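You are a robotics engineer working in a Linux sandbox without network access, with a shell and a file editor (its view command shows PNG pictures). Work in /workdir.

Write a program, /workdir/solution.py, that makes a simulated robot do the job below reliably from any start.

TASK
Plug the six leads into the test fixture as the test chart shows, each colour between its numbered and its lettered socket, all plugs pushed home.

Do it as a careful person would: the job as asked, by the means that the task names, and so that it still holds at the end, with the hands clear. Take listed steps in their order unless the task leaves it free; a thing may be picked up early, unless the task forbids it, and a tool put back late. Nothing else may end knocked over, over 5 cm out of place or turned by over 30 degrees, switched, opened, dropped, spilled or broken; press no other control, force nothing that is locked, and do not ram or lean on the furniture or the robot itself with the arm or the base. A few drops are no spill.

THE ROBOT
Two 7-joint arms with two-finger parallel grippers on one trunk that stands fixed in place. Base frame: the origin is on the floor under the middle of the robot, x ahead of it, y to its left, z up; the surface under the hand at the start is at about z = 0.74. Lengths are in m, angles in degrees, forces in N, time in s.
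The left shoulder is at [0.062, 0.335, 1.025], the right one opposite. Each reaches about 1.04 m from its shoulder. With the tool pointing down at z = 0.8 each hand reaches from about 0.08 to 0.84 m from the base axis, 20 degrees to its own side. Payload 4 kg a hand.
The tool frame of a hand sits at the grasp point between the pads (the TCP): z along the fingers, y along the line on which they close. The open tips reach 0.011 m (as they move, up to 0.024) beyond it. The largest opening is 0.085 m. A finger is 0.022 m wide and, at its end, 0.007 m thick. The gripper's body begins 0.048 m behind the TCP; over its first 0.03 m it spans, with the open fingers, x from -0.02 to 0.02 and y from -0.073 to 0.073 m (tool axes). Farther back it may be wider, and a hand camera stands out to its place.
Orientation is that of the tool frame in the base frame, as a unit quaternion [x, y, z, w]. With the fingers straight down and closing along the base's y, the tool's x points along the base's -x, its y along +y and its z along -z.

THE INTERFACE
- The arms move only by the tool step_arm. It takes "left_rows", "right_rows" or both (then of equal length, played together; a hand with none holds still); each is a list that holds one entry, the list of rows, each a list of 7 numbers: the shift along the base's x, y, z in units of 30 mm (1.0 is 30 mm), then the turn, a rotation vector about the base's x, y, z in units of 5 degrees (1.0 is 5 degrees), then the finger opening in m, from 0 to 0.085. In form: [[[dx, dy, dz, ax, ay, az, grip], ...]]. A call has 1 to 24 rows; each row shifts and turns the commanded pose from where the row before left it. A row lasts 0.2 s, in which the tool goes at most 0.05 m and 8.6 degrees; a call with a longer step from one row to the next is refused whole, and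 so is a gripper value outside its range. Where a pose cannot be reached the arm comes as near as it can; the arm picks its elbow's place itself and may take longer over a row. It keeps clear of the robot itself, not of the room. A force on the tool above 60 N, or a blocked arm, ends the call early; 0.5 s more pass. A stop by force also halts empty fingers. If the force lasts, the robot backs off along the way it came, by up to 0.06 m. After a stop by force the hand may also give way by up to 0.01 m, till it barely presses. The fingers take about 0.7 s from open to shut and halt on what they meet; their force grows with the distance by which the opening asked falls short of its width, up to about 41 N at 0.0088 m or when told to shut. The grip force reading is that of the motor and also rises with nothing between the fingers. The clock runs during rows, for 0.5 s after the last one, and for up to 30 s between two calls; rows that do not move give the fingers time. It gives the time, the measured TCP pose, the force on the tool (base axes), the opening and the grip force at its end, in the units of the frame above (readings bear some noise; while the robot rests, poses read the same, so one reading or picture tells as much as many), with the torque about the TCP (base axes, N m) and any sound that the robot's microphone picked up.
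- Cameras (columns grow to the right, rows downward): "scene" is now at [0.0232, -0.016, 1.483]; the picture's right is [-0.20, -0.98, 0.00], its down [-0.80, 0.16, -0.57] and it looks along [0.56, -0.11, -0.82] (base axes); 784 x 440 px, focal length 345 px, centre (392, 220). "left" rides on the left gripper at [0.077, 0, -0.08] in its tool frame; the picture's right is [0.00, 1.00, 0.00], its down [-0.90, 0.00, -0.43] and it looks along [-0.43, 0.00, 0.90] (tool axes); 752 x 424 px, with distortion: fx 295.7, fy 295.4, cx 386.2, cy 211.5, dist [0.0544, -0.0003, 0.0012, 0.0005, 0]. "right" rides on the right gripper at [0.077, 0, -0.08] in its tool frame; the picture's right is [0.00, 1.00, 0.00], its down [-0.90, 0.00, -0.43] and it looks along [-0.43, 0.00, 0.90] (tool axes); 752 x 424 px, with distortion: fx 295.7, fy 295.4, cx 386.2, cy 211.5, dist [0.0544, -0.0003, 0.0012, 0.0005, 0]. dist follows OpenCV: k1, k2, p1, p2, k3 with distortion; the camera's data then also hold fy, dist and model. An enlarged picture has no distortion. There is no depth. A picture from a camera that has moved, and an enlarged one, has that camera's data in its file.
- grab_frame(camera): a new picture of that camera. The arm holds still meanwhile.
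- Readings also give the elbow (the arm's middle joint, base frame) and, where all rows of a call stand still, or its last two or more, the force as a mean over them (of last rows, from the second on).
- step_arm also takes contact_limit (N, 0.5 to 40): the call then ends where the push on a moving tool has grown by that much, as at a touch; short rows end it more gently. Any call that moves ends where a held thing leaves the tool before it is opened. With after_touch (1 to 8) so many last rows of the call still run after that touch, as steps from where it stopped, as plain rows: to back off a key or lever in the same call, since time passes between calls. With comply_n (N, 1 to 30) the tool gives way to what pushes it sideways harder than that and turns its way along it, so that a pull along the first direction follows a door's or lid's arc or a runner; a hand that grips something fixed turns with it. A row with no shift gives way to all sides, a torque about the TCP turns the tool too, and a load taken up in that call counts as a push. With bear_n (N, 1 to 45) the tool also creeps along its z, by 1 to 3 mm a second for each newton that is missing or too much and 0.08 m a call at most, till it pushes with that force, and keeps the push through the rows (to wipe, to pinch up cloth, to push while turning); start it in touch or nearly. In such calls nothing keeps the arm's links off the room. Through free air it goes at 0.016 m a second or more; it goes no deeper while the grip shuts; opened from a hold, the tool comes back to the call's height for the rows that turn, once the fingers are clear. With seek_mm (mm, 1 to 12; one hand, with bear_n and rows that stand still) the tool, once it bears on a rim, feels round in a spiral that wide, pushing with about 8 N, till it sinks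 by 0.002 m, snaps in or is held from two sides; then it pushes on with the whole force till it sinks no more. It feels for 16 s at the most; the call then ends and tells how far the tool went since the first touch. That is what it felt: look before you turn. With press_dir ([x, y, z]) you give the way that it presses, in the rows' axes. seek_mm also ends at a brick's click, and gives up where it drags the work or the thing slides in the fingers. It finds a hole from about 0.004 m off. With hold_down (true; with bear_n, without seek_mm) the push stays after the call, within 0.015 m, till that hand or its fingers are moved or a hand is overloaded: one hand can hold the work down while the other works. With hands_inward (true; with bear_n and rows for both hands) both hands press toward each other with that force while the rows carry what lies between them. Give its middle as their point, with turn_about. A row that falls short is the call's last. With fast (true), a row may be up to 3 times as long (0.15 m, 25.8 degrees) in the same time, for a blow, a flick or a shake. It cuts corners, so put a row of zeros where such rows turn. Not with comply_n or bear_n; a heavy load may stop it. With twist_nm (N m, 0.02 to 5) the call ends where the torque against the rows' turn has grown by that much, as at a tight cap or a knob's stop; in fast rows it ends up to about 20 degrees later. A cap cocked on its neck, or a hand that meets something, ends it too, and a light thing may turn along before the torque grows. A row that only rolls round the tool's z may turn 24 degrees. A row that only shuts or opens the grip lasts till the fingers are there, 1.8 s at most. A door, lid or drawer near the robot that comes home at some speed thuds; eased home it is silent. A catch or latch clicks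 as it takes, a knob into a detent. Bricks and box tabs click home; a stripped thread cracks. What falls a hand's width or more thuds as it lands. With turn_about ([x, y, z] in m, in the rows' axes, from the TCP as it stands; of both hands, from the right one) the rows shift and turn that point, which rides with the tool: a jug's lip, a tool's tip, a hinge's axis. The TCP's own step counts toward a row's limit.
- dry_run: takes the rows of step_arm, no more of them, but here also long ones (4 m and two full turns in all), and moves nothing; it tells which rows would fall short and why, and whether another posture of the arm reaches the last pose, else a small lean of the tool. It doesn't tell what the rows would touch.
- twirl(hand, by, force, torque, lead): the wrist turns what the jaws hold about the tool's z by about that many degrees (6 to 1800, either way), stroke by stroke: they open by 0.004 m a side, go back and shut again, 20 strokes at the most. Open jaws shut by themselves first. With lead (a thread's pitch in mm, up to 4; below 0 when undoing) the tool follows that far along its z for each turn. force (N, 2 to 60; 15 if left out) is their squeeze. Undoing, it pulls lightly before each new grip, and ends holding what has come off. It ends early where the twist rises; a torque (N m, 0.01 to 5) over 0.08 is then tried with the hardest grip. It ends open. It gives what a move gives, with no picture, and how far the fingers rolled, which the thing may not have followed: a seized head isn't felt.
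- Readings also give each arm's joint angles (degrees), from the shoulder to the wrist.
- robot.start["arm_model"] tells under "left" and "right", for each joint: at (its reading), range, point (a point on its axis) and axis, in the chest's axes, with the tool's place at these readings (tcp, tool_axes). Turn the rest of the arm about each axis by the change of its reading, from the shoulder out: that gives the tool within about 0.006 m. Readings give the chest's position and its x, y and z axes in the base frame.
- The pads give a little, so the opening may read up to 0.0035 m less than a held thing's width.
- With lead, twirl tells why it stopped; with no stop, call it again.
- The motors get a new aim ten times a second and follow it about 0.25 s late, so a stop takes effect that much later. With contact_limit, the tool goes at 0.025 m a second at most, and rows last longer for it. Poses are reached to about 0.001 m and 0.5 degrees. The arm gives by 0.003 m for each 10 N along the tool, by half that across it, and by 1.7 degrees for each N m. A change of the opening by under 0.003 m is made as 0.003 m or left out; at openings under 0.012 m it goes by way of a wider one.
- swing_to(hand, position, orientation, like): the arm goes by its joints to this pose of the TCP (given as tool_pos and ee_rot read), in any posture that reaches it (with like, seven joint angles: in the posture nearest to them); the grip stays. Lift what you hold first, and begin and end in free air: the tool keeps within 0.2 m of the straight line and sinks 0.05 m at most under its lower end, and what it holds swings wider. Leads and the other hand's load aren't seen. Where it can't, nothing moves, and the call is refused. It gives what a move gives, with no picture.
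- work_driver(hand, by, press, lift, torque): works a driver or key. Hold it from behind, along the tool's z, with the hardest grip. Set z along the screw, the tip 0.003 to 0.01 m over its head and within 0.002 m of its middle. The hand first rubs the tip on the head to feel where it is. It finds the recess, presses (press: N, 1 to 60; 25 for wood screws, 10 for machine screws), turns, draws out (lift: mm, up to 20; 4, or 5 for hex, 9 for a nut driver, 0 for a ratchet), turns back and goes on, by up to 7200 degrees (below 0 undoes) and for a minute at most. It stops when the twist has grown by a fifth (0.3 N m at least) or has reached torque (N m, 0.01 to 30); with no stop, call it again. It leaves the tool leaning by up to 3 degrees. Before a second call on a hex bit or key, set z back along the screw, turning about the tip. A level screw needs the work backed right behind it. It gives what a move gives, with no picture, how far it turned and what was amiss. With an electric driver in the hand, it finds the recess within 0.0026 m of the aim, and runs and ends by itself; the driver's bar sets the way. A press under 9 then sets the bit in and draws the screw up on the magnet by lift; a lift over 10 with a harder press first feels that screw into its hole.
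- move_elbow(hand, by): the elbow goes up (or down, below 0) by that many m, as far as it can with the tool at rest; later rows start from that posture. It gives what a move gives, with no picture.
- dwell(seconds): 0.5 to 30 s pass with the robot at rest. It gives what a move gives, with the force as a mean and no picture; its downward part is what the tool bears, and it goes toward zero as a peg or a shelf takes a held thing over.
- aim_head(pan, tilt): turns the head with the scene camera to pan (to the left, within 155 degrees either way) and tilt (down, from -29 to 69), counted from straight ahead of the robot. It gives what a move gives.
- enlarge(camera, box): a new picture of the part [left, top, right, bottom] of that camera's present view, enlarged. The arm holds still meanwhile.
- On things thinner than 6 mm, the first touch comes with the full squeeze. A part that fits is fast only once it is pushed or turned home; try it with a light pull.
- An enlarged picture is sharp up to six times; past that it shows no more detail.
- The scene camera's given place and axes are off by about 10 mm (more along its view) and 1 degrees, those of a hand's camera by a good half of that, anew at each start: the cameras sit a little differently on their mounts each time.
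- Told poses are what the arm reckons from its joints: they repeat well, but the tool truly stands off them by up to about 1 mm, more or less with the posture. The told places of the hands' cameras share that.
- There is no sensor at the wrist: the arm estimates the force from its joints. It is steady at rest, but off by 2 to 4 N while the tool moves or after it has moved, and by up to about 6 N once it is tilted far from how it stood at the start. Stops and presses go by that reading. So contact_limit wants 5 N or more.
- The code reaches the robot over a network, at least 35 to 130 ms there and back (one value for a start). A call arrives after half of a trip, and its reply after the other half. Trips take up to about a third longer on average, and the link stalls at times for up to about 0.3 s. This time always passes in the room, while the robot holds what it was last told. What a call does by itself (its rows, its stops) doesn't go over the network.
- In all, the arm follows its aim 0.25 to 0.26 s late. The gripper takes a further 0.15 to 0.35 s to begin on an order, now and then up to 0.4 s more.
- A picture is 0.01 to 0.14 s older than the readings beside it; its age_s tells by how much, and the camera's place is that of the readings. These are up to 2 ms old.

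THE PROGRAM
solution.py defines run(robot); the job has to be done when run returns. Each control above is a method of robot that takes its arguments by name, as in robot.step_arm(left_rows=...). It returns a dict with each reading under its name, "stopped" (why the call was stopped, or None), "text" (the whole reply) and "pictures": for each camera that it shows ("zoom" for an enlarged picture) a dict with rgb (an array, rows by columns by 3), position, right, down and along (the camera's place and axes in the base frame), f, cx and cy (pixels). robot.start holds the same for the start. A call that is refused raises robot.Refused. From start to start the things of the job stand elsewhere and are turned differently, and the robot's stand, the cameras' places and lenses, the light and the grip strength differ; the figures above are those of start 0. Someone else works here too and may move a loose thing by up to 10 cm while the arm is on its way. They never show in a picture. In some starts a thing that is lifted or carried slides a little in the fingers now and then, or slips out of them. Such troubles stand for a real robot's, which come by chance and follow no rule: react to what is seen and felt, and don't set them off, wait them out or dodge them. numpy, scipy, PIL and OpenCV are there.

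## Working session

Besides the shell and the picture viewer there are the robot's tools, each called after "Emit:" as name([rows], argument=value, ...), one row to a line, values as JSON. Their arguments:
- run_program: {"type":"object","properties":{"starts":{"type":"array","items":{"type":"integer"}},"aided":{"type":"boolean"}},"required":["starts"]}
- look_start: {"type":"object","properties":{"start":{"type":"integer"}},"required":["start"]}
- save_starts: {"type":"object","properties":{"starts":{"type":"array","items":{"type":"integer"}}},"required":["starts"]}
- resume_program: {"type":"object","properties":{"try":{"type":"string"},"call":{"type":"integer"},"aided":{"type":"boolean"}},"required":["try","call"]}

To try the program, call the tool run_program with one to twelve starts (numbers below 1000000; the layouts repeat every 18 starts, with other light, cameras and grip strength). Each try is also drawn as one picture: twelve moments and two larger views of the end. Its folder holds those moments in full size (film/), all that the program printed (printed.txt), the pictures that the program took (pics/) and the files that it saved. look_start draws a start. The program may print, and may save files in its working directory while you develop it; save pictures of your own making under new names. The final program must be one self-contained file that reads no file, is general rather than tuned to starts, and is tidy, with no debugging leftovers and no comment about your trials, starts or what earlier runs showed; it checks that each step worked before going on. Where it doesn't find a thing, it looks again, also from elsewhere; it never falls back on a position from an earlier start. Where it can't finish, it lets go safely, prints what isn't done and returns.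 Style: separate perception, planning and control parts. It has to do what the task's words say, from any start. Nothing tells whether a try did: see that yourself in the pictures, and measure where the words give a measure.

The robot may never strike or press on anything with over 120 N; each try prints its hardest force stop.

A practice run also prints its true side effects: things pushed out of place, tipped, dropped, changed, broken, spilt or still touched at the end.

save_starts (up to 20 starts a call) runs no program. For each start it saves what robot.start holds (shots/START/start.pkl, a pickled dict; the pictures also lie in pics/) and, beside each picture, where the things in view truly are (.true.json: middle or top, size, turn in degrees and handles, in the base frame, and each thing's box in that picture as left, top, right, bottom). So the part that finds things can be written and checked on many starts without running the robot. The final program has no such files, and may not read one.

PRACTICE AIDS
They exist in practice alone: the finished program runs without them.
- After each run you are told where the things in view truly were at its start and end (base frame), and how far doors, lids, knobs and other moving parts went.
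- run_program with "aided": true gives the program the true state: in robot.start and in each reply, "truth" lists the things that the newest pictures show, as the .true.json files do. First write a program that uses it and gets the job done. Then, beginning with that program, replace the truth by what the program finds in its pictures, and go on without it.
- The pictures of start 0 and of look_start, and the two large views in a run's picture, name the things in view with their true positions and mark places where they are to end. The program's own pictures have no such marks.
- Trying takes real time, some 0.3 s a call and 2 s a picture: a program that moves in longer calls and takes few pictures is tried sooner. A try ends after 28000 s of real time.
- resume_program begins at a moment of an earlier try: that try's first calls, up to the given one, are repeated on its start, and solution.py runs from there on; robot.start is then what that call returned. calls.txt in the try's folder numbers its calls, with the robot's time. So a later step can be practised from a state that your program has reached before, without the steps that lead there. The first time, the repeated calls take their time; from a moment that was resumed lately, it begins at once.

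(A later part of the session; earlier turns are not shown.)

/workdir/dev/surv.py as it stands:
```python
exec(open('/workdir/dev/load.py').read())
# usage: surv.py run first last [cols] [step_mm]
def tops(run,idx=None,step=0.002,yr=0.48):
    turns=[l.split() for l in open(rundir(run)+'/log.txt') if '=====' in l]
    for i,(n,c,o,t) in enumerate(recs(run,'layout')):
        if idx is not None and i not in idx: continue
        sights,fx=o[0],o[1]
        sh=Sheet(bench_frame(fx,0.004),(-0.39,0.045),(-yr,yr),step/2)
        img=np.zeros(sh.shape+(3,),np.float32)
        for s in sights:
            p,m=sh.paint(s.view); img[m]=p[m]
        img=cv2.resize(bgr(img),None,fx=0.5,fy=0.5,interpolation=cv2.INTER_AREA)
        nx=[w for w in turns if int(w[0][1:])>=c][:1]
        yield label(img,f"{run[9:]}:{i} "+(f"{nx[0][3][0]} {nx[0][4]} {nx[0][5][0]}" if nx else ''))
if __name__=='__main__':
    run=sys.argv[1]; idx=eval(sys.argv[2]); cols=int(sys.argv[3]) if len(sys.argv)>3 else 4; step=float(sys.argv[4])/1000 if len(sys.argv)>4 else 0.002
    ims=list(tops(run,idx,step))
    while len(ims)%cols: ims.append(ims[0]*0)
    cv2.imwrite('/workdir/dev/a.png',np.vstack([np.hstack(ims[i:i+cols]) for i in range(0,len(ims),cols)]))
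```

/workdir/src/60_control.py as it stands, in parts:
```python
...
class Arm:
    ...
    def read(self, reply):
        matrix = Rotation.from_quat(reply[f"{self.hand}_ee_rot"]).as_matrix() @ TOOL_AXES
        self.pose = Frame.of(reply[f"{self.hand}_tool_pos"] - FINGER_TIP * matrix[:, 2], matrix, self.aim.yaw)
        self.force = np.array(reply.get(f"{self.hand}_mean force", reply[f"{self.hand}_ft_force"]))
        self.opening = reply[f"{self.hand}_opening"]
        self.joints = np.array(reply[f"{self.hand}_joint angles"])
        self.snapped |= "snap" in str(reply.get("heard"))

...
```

View /workdir/dev/a.png

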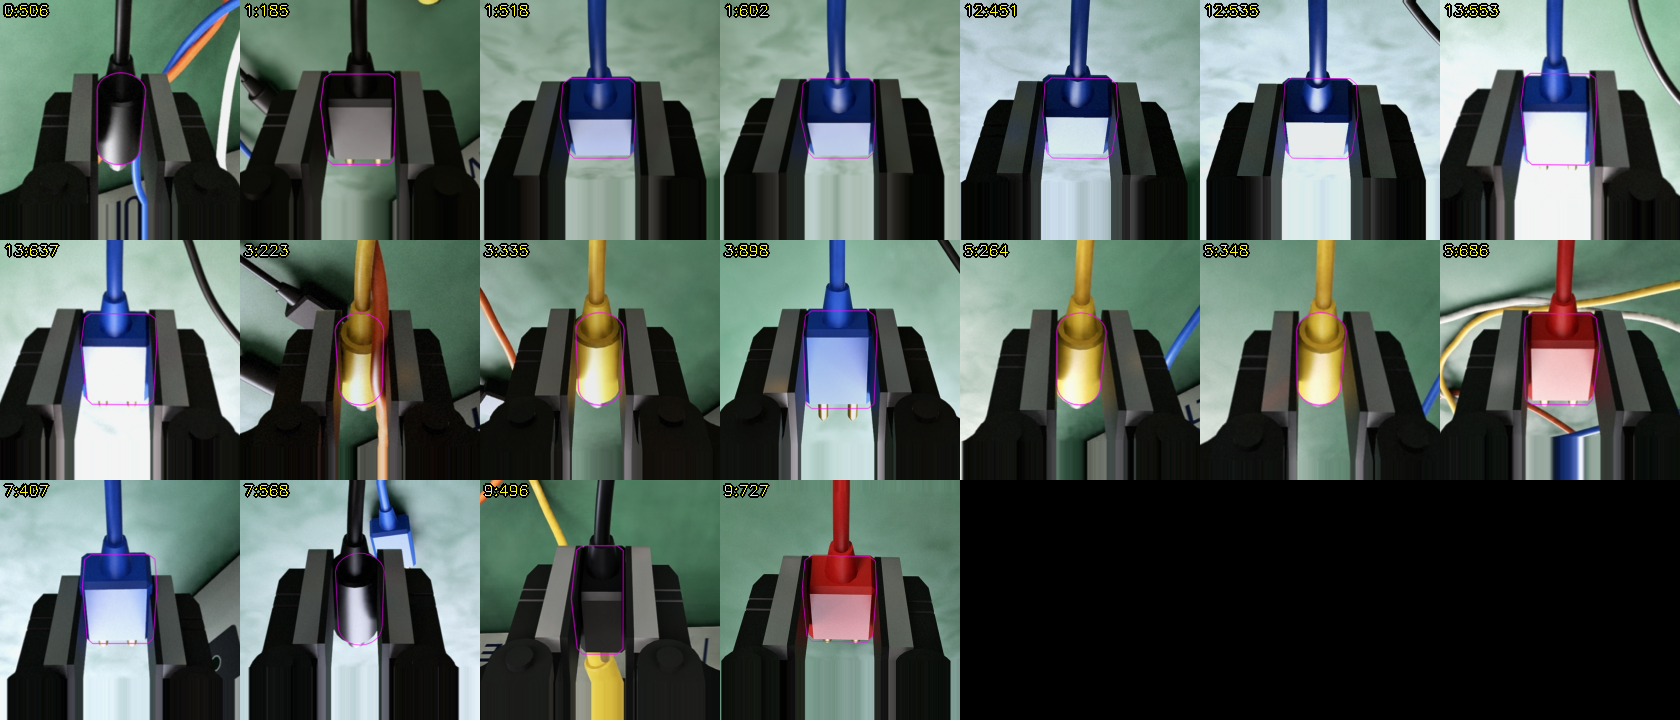

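```bash
cd /workdir && f(){ python3 dev/turns.py $1 "$2" | grep -E "=====|measure|\] grasp|resting|dry_run|PRINT|step_arm" | sed 's/^\[[0-9]* [0-9]*s\] //' | cut -c1-230; echo; }; f 014_start7 '[7,9,10,19,20,21,22,23,24,25]'; f 014_start4 '[2,12,13,14,15,16,17,18]'; f 014_start5 '[18,20,22]'
```

```text
===== right blue two-pin (677.6 -226.5 746.6 | -30.0 0.0 0.0) q0.94
measure_plug blue two-pin (677.2 -225.7 746.4 | -28.7 -0.0 0.0) q0.94 (3.0s)
grasp (-38.0 -0.0 -5.7 | 0.0 -0.0 0.0) open 19 yaw -29 snag 0 entry [0. 0. 0.]
resting_pose (602.3 -200.0 741.4 | -32.2 0.1 0.0)
===== right blue two-pin (631.6 -213.4 746.6 | -60.0 0.0 0.0) q0.94
measure_plug blue two-pin (632.6 -213.9 746.4 | -59.9 -0.0 -0.0) q0.96 (2.7s)
grasp (-16.0 -0.0 -5.7 | 0.0 -0.0 0.0) open 29 yaw -60 snag 0 entry [0. 0. 0.]
resting_pose (578.6 -210.3 740.7 | -0.1 -0.0 0.0)
===== left blue two-pin (605.6 -241.4 746.6 | -75.0 0.0 0.0) q0.93
measure_plug blue two-pin (607.8 -242.2 746.9 | -72.8 -0.0 0.0) q0.97 (2.7s)
   dry_run left hand would fall short: row 1, 2, 3, 4, 5, 6, 7, 8, 9, 10 (row 1: joint 4 at its end (1 is at the shoulder); short by 0.008 m and 24.0 degrees; another posture of the arm reaches the l
PRINT blue two-pin plug: the arm cannot follow the way to it
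===== left red barrel (606.3 226.6 746.6 | 75.0 0.0 0.0) q0.94
measure_plug red barrel (607.4 226.4 746.9 | 74.8 0.0 0.0) q0.96 (1.1s)
grasp (-3.0 -0.0 -5.9 | 0.0 -0.0 0.0) open 23 yaw 75 snag 0 entry [0. 0. 0.]
resting_pose (601.9 189.6 740.6 | -0.1 -0.1 0.0)
===== right red barrel (612.2 199.6 746.6 | 60.0 0.0 0.0) q0.92
measure_plug red barrel (610.4 199.5 746.4 | 62.2 -0.0 0.0) q0.96 (1.5s)
grasp (-3.0 -0.0 -2.9 | -180.0 -15.0 0.0) open 23 yaw -118 snag 0 entry [0. 0. 0.]
resting_pose (592.1 179.7 743.4 | -180.1 -14.8 0.0)
===== right red barrel (604.2 192.6 746.6 | 67.5 0.0 0.0) q0.94
measure_plug red barrel (602.1 192.8 747.0 | 66.9 -0.0 0.0) q0.95 (5.0s)
grasp (-3.0 -0.0 -3.1 | -180.0 -15.0 0.0) open 23 yaw -113 snag 0 entry [0. 0. 0.]
resting_pose (562.7 159.7 743.4 | -180.1 -14.7 0.0)
===== left red barrel (580.2 191.7 746.6 | 67.5 0.0 0.0) q0.94
measure_plug red barrel (580.2 190.7 746.9 | 65.2 -0.0 -0.0) q0.95 (1.1s)
grasp (-3.0 -0.0 -5.9 | 0.0 -0.0 0.0) open 23 yaw 65 snag 0 entry [0. 0. 0.]
resting_pose (561.9 159.7 741.0 | -0.1 -0.1 0.0)
===== right red barrel (578.2 189.7 746.6 | 67.5 0.0 0.0) q0.95
measure_plug red barrel (576.5 189.5 746.4 | 66.3 -0.0 0.0) q0.96 (1.4s)
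grasp (-3.0 0.0 -2.9 | -180.0 -15.0 0.0) open 23 yaw -114 snag 0 entry [0. 0. 0.]
resting_pose (562.8 159.7 744.1 | -180.1 -14.9 0.0)
===== left red barrel (579.2 190.7 746.6 | 67.5 0.0 0.0) q0.93
measure_plug red barrel (579.3 189.7 746.9 | 63.7 -0.0 -0.0) q0.95 (1.6s)
grasp (-3.0 -0.0 -5.9 | 0.0 -0.0 0.0) open 23 yaw 64 snag 0 entry [0. 0. 0.]
resting_pose (562.5 159.7 740.7 | -0.1 -0.3 0.0)
===== right red barrel (574.2 184.7 746.6 | 60.0 0.0 0.0) q0.94
measure_plug red barrel (573.2 184.7 746.4 | 57.7 0.0 -0.0) q0.95 (1.4s)
grasp (-3.0 -0.0 -0.7 | -0.0 26.0 -0.0) open 23 yaw 58 snag 0 entry [0. 0. 0.]
   step_arm heard: snap

===== left red two-pin (563.7 409.0 746.3 | -15.0 0.0 0.0) q0.94
measure_plug red two-pin (564.3 407.2 746.8 | -19.2 0.0 -0.0) q0.97 (1.8s)
grasp (-3.0 0.0 -3.1 | 0.0 15.0 0.0) open 29 yaw 341 snag 0 entry [0. 0. 0.]
resting_pose (434.1 211.3 743.1 | 299.9 15.2 0.0)
===== left blue two-pin (480.5 -201.9 746.3 | -75.0 0.0 0.0) q0.96
measure_plug blue two-pin (481.3 -203.4 746.8 | -76.0 -0.0 0.0) q0.97 (2.9s)
   dry_run left hand would fall short: row 2, 3, 4, 5, 6, 7 (row 2: joint 4 at its end (1 is at the shoulder); short by 0.005 m and 29.0 degrees; another posture of the arm reaches the last pose)
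PRINT blue two-pin plug: the arm cannot follow the way to it
===== right blue two-pin (480.5 -201.9 746.3 | -75.0 0.0 0.0) q0.96
measure_plug blue two-pin (480.6 -201.9 745.8 | -76.4 -0.0 0.0) q0.97 (1.7s)
grasp (-3.0 0.0 -5.5 | 0.0 -0.0 0.0) open 29 yaw -76 snag 0 entry [0. 0. 0.]
resting_pose (453.1 -168.2 740.5 | -60.1 -0.1 0.0)
===== right blue two-pin (457.6 -173.8 746.3 | -82.5 0.0 0.0) q0.94
measure_plug blue two-pin (457.8 -172.9 746.0 | -78.1 -1.0 0.0) q0.96 (2.5s)
grasp (-3.0 0.0 -5.6 | 0.0 -0.0 0.0) open 29 yaw -78 snag 0 entry [0. 0. 0.]
resting_pose (423.1 -158.1 740.5 | -60.1 -0.3 0.0)
===== left blue two-pin (427.6 -168.8 746.3 | -75.0 0.0 0.0) q0.93
measure_plug blue two-pin (427.4 -169.2 747.9 | -76.1 -5.2 0.0) q0.97 (2.1s)
grasp (-28.0 -0.0 -0.4 | -0.0 30.0 0.0) open 19 yaw 284 snag 0 entry [0. 0. 0.]
resting_pose None
===== right blue two-pin (433.6 -173.8 746.3 | -105.0 0.0 0.0) q0.96
measure_plug blue two-pin (432.0 -172.3 747.3 | -100.3 -8.0 -0.0) q0.96 (3.2s)
grasp (-3.0 -0.0 -5.9 | 0.0 -0.0 0.0) open 29 yaw -100 snag 0 entry [0. 0. 0.]
resting_pose (413.4 -148.6 740.4 | -60.1 -0.3 -0.0)
===== left blue two-pin (421.6 -170.8 746.3 | -105.0 0.0 0.0) q0.92
measure_plug blue two-pin (420.3 -170.6 748.5 | -103.6 -8.7 0.0) q0.97 (1.8s)
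grasp (-3.0 0.0 -5.9 | 0.0 -0.0 -0.0) open 29 yaw 256 snag 0 entry [0. 0. 0.]
resting_pose (463.8 106.9 740.5 | 59.9 0.2 -0.0)
===== left blue two-pin (456.1 81.2 746.3 | 120.0 0.0 0.0) q0.91
measure_plug blue two-pin (452.3 79.8 755.2 | 109.2 -24.1 -78.4) q0.96 (2.7s)
grasp (6.0 5.1 0.0 | 0.0 -0.0 90.0) open 23 yaw 109 snag 0 entry [0. 0. 0.]
PRINT blue two-pin plug: it has moved

===== left red two-pin (623.4 361.1 746.4 | -22.5 0.0 0.0) q0.95
measure_plug red two-pin (622.9 361.9 746.6 | -23.6 0.0 -0.0) q0.95 (1.3s)
grasp (-3.0 -0.0 -3.1 | 0.0 15.0 -0.0) open 29 yaw 336 snag 0 entry [0. 0. 0.]
resting_pose (483.4 182.1 743.9 | 300.1 15.2 0.0)
===== left red two-pin (478.6 190.9 746.4 | -75.0 0.0 0.0) q0.94
measure_plug red two-pin (479.8 192.4 746.6 | -71.8 -0.0 0.0) q0.97 (2.3s)
grasp (-3.0 0.0 -5.9 | -0.0 -0.0 0.0) open 29 yaw 288 snag 0 entry [0. 0. 0.]
resting_pose (443.2 202.3 740.4 | 300.1 -0.0 0.0)
===== left red two-pin (442.6 195.9 746.4 | -90.0 0.0 0.0) q0.94
measure_plug red two-pin (443.1 197.4 746.6 | -88.4 0.0 0.0) q0.97 (1.6s)
grasp (-3.0 0.0 -5.9 | 0.0 -0.0 0.0) open 29 yaw 272 snag 0 entry [0. 0. 0.]
resting_pose (413.1 222.5 740.6 | 300.1 -0.2 -0.0)
```

```bash
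cd /workdir && cat > dev/survm.py <<'E'
exec(open('/workdir/dev/surv.py').read().split("if __name__")[0])
# usage: survm.py NNN '{start:[idx]}' cols step
ims=[im for s,idx in eval(sys.argv[2]).items() for im in tops(f'{sys.argv[1]}_start{s}',idx,float(sys.argv[4])/1000)]
cols=int(sys.argv[3])
while len(ims)%cols: ims.append(ims[0]*0)
cv2.imwrite('/workdir/dev/a.png',np.vstack([np.hstack(ims[i:i+cols]) for i in range(0,len(ims),cols)]))
E
python3 dev/survm.py 014 '{7:[1,7,10,19,20,25],4:[2,4,12,14,16,18],5:[18,19,24,25]}' 4 2
```

```text
(no output)
```

View /workdir/dev/a.png

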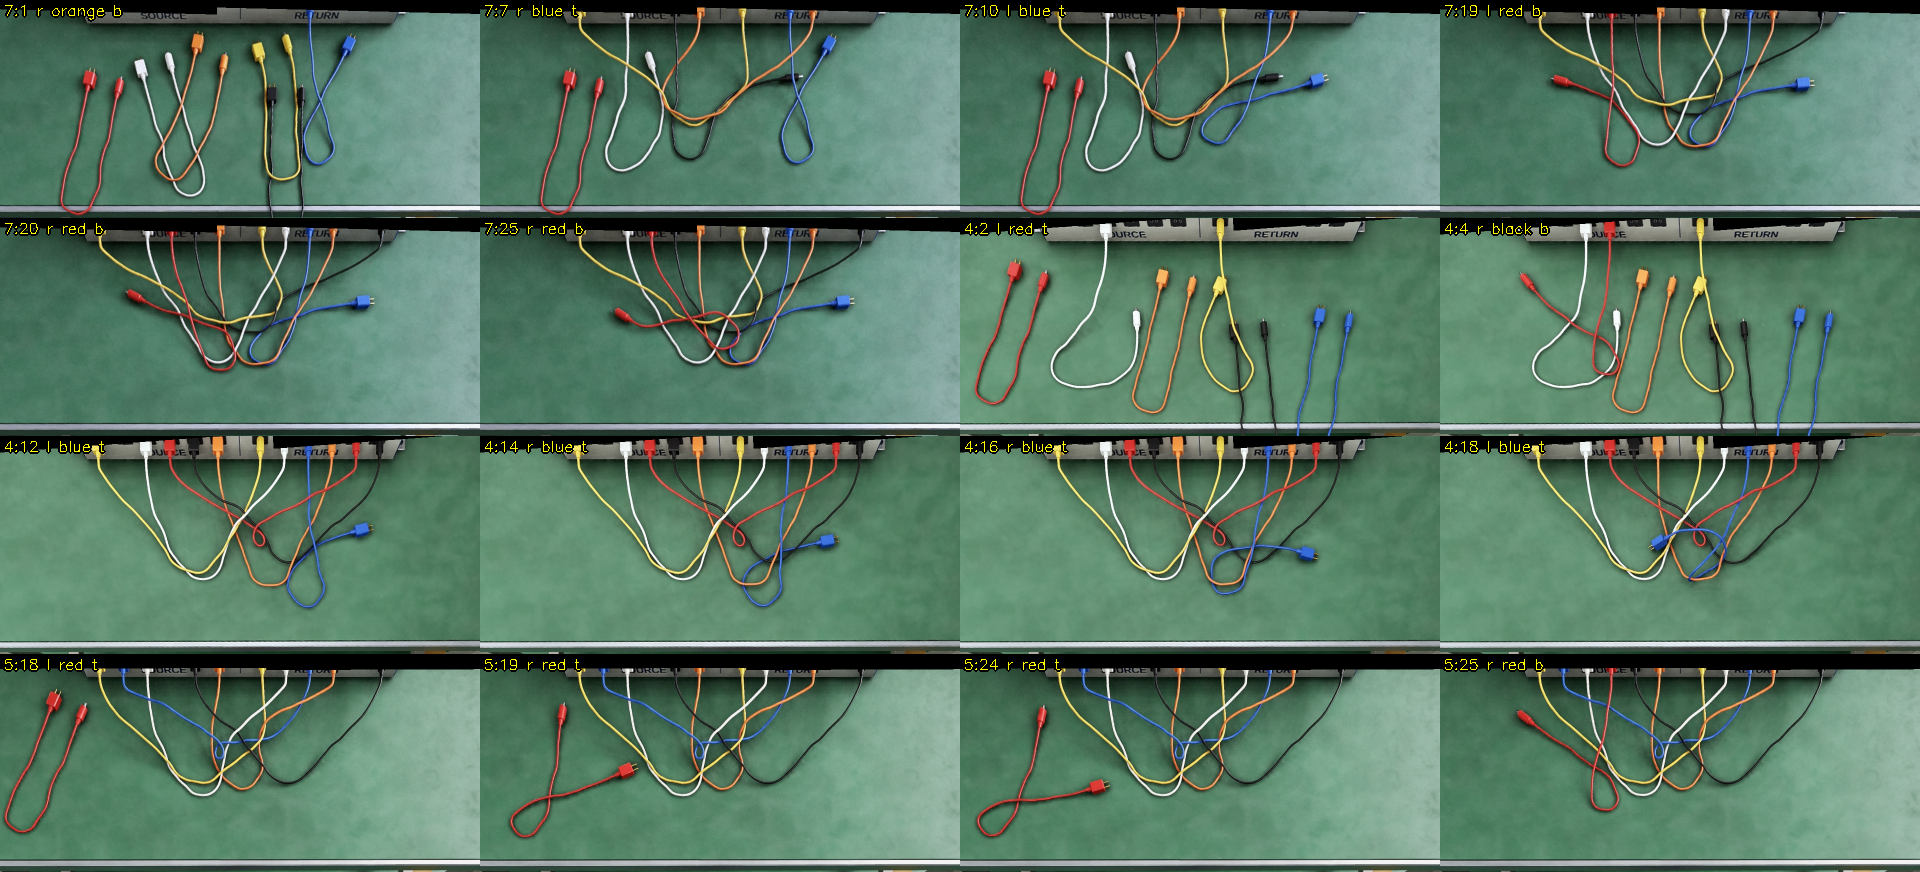

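```bash
cd /workdir && wc -l src/* && ls dev runs | head -150
```

```text
  158 src/10_model.py
  202 src/20_camera.py
  106 src/30_chart.py
  269 src/40_leads.py
   84 src/45_bench.py
   81 src/50_plan.py
  238 src/55_grasp.py
   70 src/57_order.py
  155 src/60_control.py
  356 src/70_job.py
 1719 total
dev:
a.png
b.png
base.py
build.sh
cal0.py
cal1.py
collect.py
ed.py
faces.pkl
hook.py
hook2.py
init.pkl
init.py
init_m.py
initp.pkl
ins.py
load.py
look.py
m1.png
m2.png
m3.png
mont.py
old.py
r8.pkl
s10.png
s11.png
s5.png
s7.png
src_v1
src_v2
surv.py
surv0.py
survm.py
t_chart.py
t_clut.py
t_cov.py
t_face.py
t_fit.py
t_fix.py
t_free.py
t_gb.py
t_hue.py
t_order.py
t_plan.py
t_search.py
t_sh.py
t_spot.py
t_surv.py
trap.py
turns.py
unseen.pkl
unseen.py
unseen_v.py
v1.py
v2.py
v3.py
v4.py
v5.py
v6.py
v7.py
x0.npy
x_push.py

runs:
002_start0
003_start0
004_start0
005_start0
007_start11
007_start13
007_start14
007_start16
007_start3
007_start4
008_start0
008_start13
008_start3
008_start4
009_start1
009_start10
009_start11
009_start12
009_start14
009_start15
009_start2
009_start5
009_start6
009_start7
009_start8
009_start9
010_start15
011_start15
012_start15
013_start15
014_start0
014_start1
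014_start10
014_start12
014_start13
014_start2
014_start3
014_start4
014_start5
014_start7
014_start8
014_start9
```

```bash
cd /workdir && cat src/00* src/10_model* src/20_camera*
```

```text
"""Plug the six test leads into the fixture as the test chart shows.

The parts, in order: the sizes of things, perception, planning, control, and the job itself.
Lengths are in m and angles in degrees; points are in the robot's base frame unless said otherwise.
"""
from collections import Counter
from contextlib import suppress
from dataclasses import dataclass, replace
from functools import cache, cached_property
from itertools import product

import cv2
import numpy as np
from scipy import ndimage
from scipy.cluster.vq import kmeans2
from scipy.optimize import least_squares, linear_sum_assignment
from scipy.spatial import ConvexHull
from scipy.spatial.transform import Rotation

# ======================================================================================
# Sizes and shapes
# ======================================================================================

COLOURS = ("red", "orange", "yellow", "blue", "white", "black")
TWO_PIN, BARREL = KINDS = ("two-pin", "barrel")
HANDS = ("left", "right")
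SIDE = {"left": 1, "right": -1}
UP = np.array([0.0, 0.0, 1.0])

# The fixture's frame: origin amid the row of sockets, x into the face, y to the left.
NUMBERS, LETTERS = "123456", "ABCDEF"
SOCKET_Y = dict(zip(NUMBERS + LETTERS, np.r_[0.265 - 0.045 * np.arange(6), -0.040 - 0.045 * np.arange(6)]))
PATCHES = np.array([[0.0, 0.9875 * y, -0.0005] for y in SOCKET_Y.values()])  # printed round the sockets
PATCH_SIZE = (0.0296, 0.0254)
PANEL_TINT = np.array([1.0, 1.01, 0.945])
SOCKET_HEIGHT = 0.05
FIXTURE_HALF_WIDTH, FIXTURE_DEPTH, FIXTURE_HEIGHT = 0.31, 0.11, 0.115
ROUGH_BENCH_Z = 0.74

# A plug's frame: origin amid its body, x toward the pins.
BODY_HALF_LENGTH, BODY_HALF_HEIGHT = 0.013, 0.0065
BODY_WIDTH = {TWO_PIN: 0.0194, BARREL: 0.013}
PIN_LENGTH = {TWO_PIN: 0.0105, BARREL: 0.0085}
SLEEVE_END = -0.023
CORD_RADIUS, CORD_LENGTH = 0.002, 0.55
HOME_X, PROUD_X = -0.013, -0.019  # a plug's origin in the fixture's frame: pushed home, and only set in
DROOP = 0.001  # of a plug that is only set in

FINGER_TIP = 0.024  # beyond the TCP, at the narrow openings used here
FINGER_HALF_WIDTH, FINGER_THICKNESS = 0.011, 0.007
WIDE_OPEN = 0.085


def axes(yaw=0.0, pitch=0.0, roll=0.0):
    """The axes of a thing that heads `yaw` to the left, with its nose raised by `pitch`."""
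    return Rotation.from_euler("ZYX", [yaw, -pitch, roll], degrees=True).as_matrix()


def wrap(angle):
    return (angle + 180.0) % 360.0 - 180.0


def bearing(vector):
    return np.degrees(np.arctan2(vector[1], vector[0]))


@dataclass(frozen=True, eq=False)
class Frame:
    """A place with a heading. For a hand: the middle of its finger tips, which point along -z."""
    origin: np.ndarray
    yaw: float = 0.0
    pitch: float = 0.0
    roll: float = 0.0

    @classmethod
    def of(cls, origin, matrix, near_yaw=0.0):
        yaw, nose_down, roll = Rotation.from_matrix(matrix).as_euler("ZYX", degrees=True)
        return cls(np.asarray(origin, float), near_yaw + wrap(yaw - near_yaw), -nose_down, roll)

    @cached_property
    def axes(self):
        return axes(self.yaw, self.pitch, self.roll)

    @property
    def angles(self):
        return np.array([self.yaw, self.pitch, self.roll])

    @property
    def inverse(self):
        return self.relate(Frame(np.zeros(3)))

    def outer(self, points):
        return self.origin + np.asarray(points, float) @ self.axes.T

    def inner(self, points):
        return (np.asarray(points, float) - self.origin) @ self.axes

    def carry(self, other):
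        """The frame `other`, given in this one, as seen from outside."""
        return Frame.of(self.outer(other.origin), self.axes @ other.axes, self.yaw + other.yaw)

    def relate(self, other):
        """The frame `other` as seen from this one."""
        return Frame.of(self.inner(other.origin), self.axes.T @ other.axes)

    def shifted(self, by):
        return replace(self, origin=self.origin + by)


def round_part(*rings, y=0.0):
    """Corner points of a turned part along x, from its (x, radius) rings."""
    turn = np.linspace(0, 2 * np.pi, 24, endpoint=False)
    return np.vstack([np.c_[np.full(24, x), y + r * np.cos(turn), r * np.sin(turn)] for x, r in rings])


def box_part(xs, ys, zs):
    return np.array(list(product(xs, ys, zs)), float)


def bevelled_body():
    half = np.array([BODY_HALF_LENGTH, BODY_WIDTH[TWO_PIN] / 2, BODY_HALF_HEIGHT])
    insets = [(0, 0.0017, 0.0012), (0.0012, 0, 0.0017), (0.0012, 0.0017, 0)]
    return np.vstack([box_part(*np.outer(half - inset, (-1, 1))) for inset in insets])


BODY = {TWO_PIN: bevelled_body(),
        BARREL: round_part((-0.013, 0.0057), (-0.012, 0.0065), (0.012, 0.0065), (0.013, 0.0057))}
PINS = {TWO_PIN: [round_part((0.013, 0.0014), (0.0235, 0.0014), y=y) for y in (-0.0045, 0.0045)],
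        BARREL: [round_part((0.013, 0.0026), (0.0215, 0.0024))]}
SLEEVE = round_part((-0.013, 0.0044), (SLEEVE_END, 0.003))
CORD_STUB = round_part((SLEEVE_END, CORD_RADIUS), (-0.036, CORD_RADIUS))


@dataclass(frozen=True, eq=False)
class Plug:
    colour: str
    kind: str
    frame: Frame
    quality: float = 1.0

    @property
    def name(self):
        return self.colour, self.kind

    @property
    def on_edge(self):
        return self.kind == TWO_PIN and 45 < self.frame.roll % 180 < 135


def as_held(plug, pose):
    """A plug in the frame of a hand whose fingers have shut on it, and so have centred and squared it."""
    frame = pose.relate(plug.frame)
    return replace(plug, frame=Frame(frame.origin * (1, 0, 1), 180.0 * round(frame.yaw / 180), frame.pitch, 90.0 * plug.on_edge))


class Setback(Exception):
    """A step did not work out; the text tells what was seen or felt."""


# ======================================================================================
# Perception: pictures
# ======================================================================================

class View:
    """A picture with its camera, corrected for how the camera really sits on its mount."""

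    def __init__(self, picture, mount=np.zeros(6), balance=np.ones(3)):
        told = Rotation.from_matrix(np.array([picture[k] for k in ("right", "down", "along")]).T)
        self.picture, self.balance = picture, balance
        self.centre = picture["position"] + told.apply(mount[:3])
        self.axes = (told * Rotation.from_rotvec(mount[3:])).as_matrix()
        self.focal = np.array([picture["f"], picture.get("fy", picture["f"])])
        self.middle = np.array([picture["cx"], picture["cy"]]) - 0.5
        self.size = np.array(picture["rgb"].shape[1::-1])

    @property
    def rgb(self):
        return np.float32(np.minimum(self.picture["rgb"] * self.balance, 255 * self.balance.min()))

    def project(self, points):
        local = (np.asarray(points, float) - self.centre) @ self.axes
        x, y = (local[..., i] / np.maximum(local[..., 2], 1e-3) for i in (0, 1))
        if "dist" in self.picture:
            k1, k2, p1, p2, k3 = self.picture["dist"]
            r2 = np.minimum(x * x + y * y, 4.0)
            gain = 1 + r2 * (k1 + r2 * (k2 + r2 * k3))
            x, y = (x * gain + 2 * p1 * x * y + p2 * (r2 + 2 * x * x),
                    y * gain + 2 * p2 * x * y + p1 * (r2 + 2 * y * y))
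        return np.stack([x, y], -1) * self.focal + self.middle

    def shows(self, pixels):
        return np.all((pixels >= 0) & (pixels <= self.size - 1), axis=-1)

    def scale_at(self, point):
        """Pixels per m."""
        return self.focal[0] / np.linalg.norm(point - self.centre)

    def cast(self, points, z):
        """Where the lines of sight through these points meet the level z."""
        sight = np.asarray(points) - self.centre
        return self.centre + sight * (z - self.centre[2]) / np.minimum(sight[..., 2:], -1e-3)

    def ground(self, z):
        """What each pixel of an enlarged picture shows of the level z."""
        columns, rows = np.meshgrid(*map(np.arange, self.size))
        slopes = (np.dstack([columns, rows]) - self.middle) / self.focal
        return self.cast(self.centre + self.axes[:, 2] + slopes @ self.axes[:, :2].T, z)


class Sheet:
    """A grid on a frame's xy plane, drawn with x upward and y to the left."""

    def __init__(self, frame, x_range, y_range, step):
        self.frame, self.step = frame, step
        self.corner = np.array([y_range[1], x_range[1]])
        self.shape = tuple(int(round((high - low) / step)) + 1 for low, high in (x_range, y_range))

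    @classmethod
    def square(cls, frame, half, step):
        return cls(frame, (-half, half), (-half, half), step)

    def point(self, cells):
        """The place of (column, row)."""
        y, x = np.moveaxis(self.corner - np.asarray(cells) * self.step, -1, 0)
        return self.frame.outer(np.stack([x, y, np.zeros_like(x)], -1))

    def cell(self, points):
        return (self.corner - self.frame.inner(points)[..., 1::-1]) / self.step

    def points(self):
        return self.point(np.stack(np.meshgrid(np.arange(self.shape[1]), np.arange(self.shape[0])), -1))

    def paint(self, view):
        """The view's picture laid onto the grid, and which cells it covers."""
        pixels = view.project(self.points())
        return look_up(view.rgb, pixels), view.shows(pixels)


def look_up(image, pixels):
    """The image's values at a two-dimensional array of (column, row)."""
    return cv2.remap(image, pixels.astype(np.float32), None, cv2.INTER_LINEAR, borderMode=cv2.BORDER_REPLICATE)


def ramp(value, zero, one):
    return np.clip((value - zero) / (one - zero), 0.0, 1.0)


def blobs(mask):
    """(left, top, width, height, area, column, row) of each connected part of a mask."""
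    _, _, stats, middles = cv2.connectedComponentsWithStats(mask.astype(np.uint8))
    return np.c_[stats, middles][1:]


def fill_hulls(shape, outlines):
    """A mask of the convex hulls round several sets of (column, row)."""
    mask = np.zeros(shape, np.uint8)
    for cells in outlines:
        hull = cv2.convexHull(np.round(np.clip(cells, -4000, 4000) * 16).astype(np.int32))
        cv2.fillConvexPoly(mask, hull, 1, shift=4)
    return mask


def grow(mask, cells):
    return cv2.dilate(mask.astype(np.uint8), cv2.getStructuringElement(cv2.MORPH_ELLIPSE, (2 * cells + 1,) * 2))


# ======================================================================================
# Perception: the fixture, and the cameras' mounts
# ======================================================================================

def bench_frame(fixture, height=0.0):
    return fixture.shifted((height - SOCKET_HEIGHT) * UP)


def find_fixture(view):
    """The fixture's frame to a few cm, from its long blue top; None if that is not in view."""
    sheet = Sheet(Frame((ROUGH_BENCH_Z + FIXTURE_HEIGHT) * UP), (0.3, 1.15), (-0.85, 0.85), 0.005)
    rgb, seen = sheet.paint(view)
    blue = (ramp((rgb[..., 2] - rgb[..., :2].max(-1)) / (rgb[..., 2] + 10), 0.05, 0.2) * seen).astype(np.float32)
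    corners = box_part((-FIXTURE_DEPTH / 2, FIXTURE_DEPTH / 2), (-FIXTURE_HALF_WIDTH, FIXTURE_HALF_WIDTH), (0,))
    stencil = Sheet(Frame(np.zeros(3)), (-0.3, 0.3), (-0.36, 0.36), sheet.step)
    best_score, best = 0.4, None
    for yaw in np.arange(-30.0, 30.5, 1.0):
        top = fill_hulls(stencil.shape, [stencil.cell(corners @ axes(yaw).T)])
        score = cv2.filter2D(blue, -1, (2.0 * top - grow(top, 5)) / top.sum(), borderType=cv2.BORDER_CONSTANT)
        _, peak, _, cell = cv2.minMaxLoc(score)
        if peak > best_score:
            middle = Frame(sheet.point(cell), yaw)
            best_score = peak
            best = Frame(middle.outer([-FIXTURE_DEPTH / 2, 0, SOCKET_HEIGHT - FIXTURE_HEIGHT]), yaw)
    return best


def face_sheet(fixture, heights, step):
    """A grid on the fixture's face, upright."""
    return Sheet(replace(fixture, pitch=90.0), heights, (-0.35, 0.35), step)


def find_patches(view, fixture):
    """{index: pixel} of the dark patches round the sockets, given roughly where the fixture is."""
    sheet = face_sheet(fixture, (-0.06, 0.06), 0.0005)
    rgb, seen = sheet.paint(view)
    grey = cv2.GaussianBlur(rgb.mean(-1), (0, 0), 1.0)
    panel = cv2.morphologyEx(grey, cv2.MORPH_CLOSE, np.ones((1, 101)))
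    dark = ndimage.binary_fill_holes(grey < 0.6 * panel)
    dark = cv2.morphologyEx(dark.astype(np.uint8), cv2.MORPH_OPEN, np.ones((13, 13)))
    cells = []
    for left, top, width, height, area, column, row in blobs(dark):
        sized = np.all(np.abs(np.array([width, height]) * sheet.step / PATCH_SIZE - 1) < 0.22)
        whole = seen[max(int(top) - 3, 0):int(top + height) + 3, max(int(left) - 3, 0):int(left + width) + 3].all()
        if sized and whole and area > 0.85 * width * height:
            cells.append((column, row))
    if len(cells) < 4:
        return {}
    points = sheet.point(cells)
    _, ys, zs = fixture.inner(points).T
    scale, shift = (a.ravel() for a in np.meshgrid(np.arange(0.84, 1.16, 0.005), np.arange(-0.05, 0.05, 0.001)))
    gaps = np.abs((ys.mean() + np.outer(scale, ys - ys.mean()) + shift[:, None])[..., None] - PATCHES[:, 1])
    cost = (np.minimum(gaps.min(-1) / 0.006, 1) ** 2).sum(-1) + (shift / 0.05) ** 2 + ((scale - 1) / 0.2) ** 2
    gaps = gaps[cost.argmin()]
    fitting = (gaps.min(-1) < 0.006) & (np.abs(zs - np.median(zs)) < 0.012)
    return dict(zip(gaps.argmin(-1)[fitting], view.project(points[fitting])))


def calibrate(pictures, fixture, doubt):
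    """The mount of the camera that took these pictures, and the fixture's frame as it sees it.

    `doubt` is how far `fixture` may be off in x, y, z and yaw. Also gives the error left, in pixels.
    """
    spread = np.r_[[0.007] * 3, [0.012] * 3, doubt]

    def unpack(state):
        change = state * spread
        return change[:6], Frame(fixture.origin + change[6:9], fixture.yaw + change[9])

    def errors(state):
        mount, frame = unpack(state)
        return np.concatenate([(View(picture, mount).project(frame.outer(PATCHES[list(found)]))
                                - list(found.values())).ravel() for picture, found in sightings])

    state = np.zeros(10)
    for count in (1, len(pictures), len(pictures)):
        mount, frame = unpack(state)
        depths = (0.0, 0.025, -0.025) if count == 1 else (0.0,)
        sightings = [(picture, max((find_patches(View(picture, mount), frame.shifted(depth * frame.axes[:, 0]))
                                    for depth in depths), key=len)) for picture in pictures[:count]]
        sightings = [(picture, found) for picture, found in sightings if len(found) >= 4]
        if sightings:
            state = least_squares(lambda s: np.r_[errors(s), s], state, loss="soft_l1").x
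    if len(sightings) < 0.6 * len(pictures):
        return (*unpack(state), np.inf)
    return (*unpack(state), np.percentile(np.abs(errors(state)), 85))


def colour_balance(view, fixture):
    """Gains for red, green and blue that give the fixture's face its own warm grey."""
    sheet = Sheet(replace(fixture, pitch=90.0), (0.02, 0.05), (-0.02, 0.02), 0.001)
    panel = np.median(sheet.paint(view)[0].reshape(-1, 3), axis=0) / PANEL_TINT
    return panel.mean() / panel
cat: 'src/00*': No such file or directory
```

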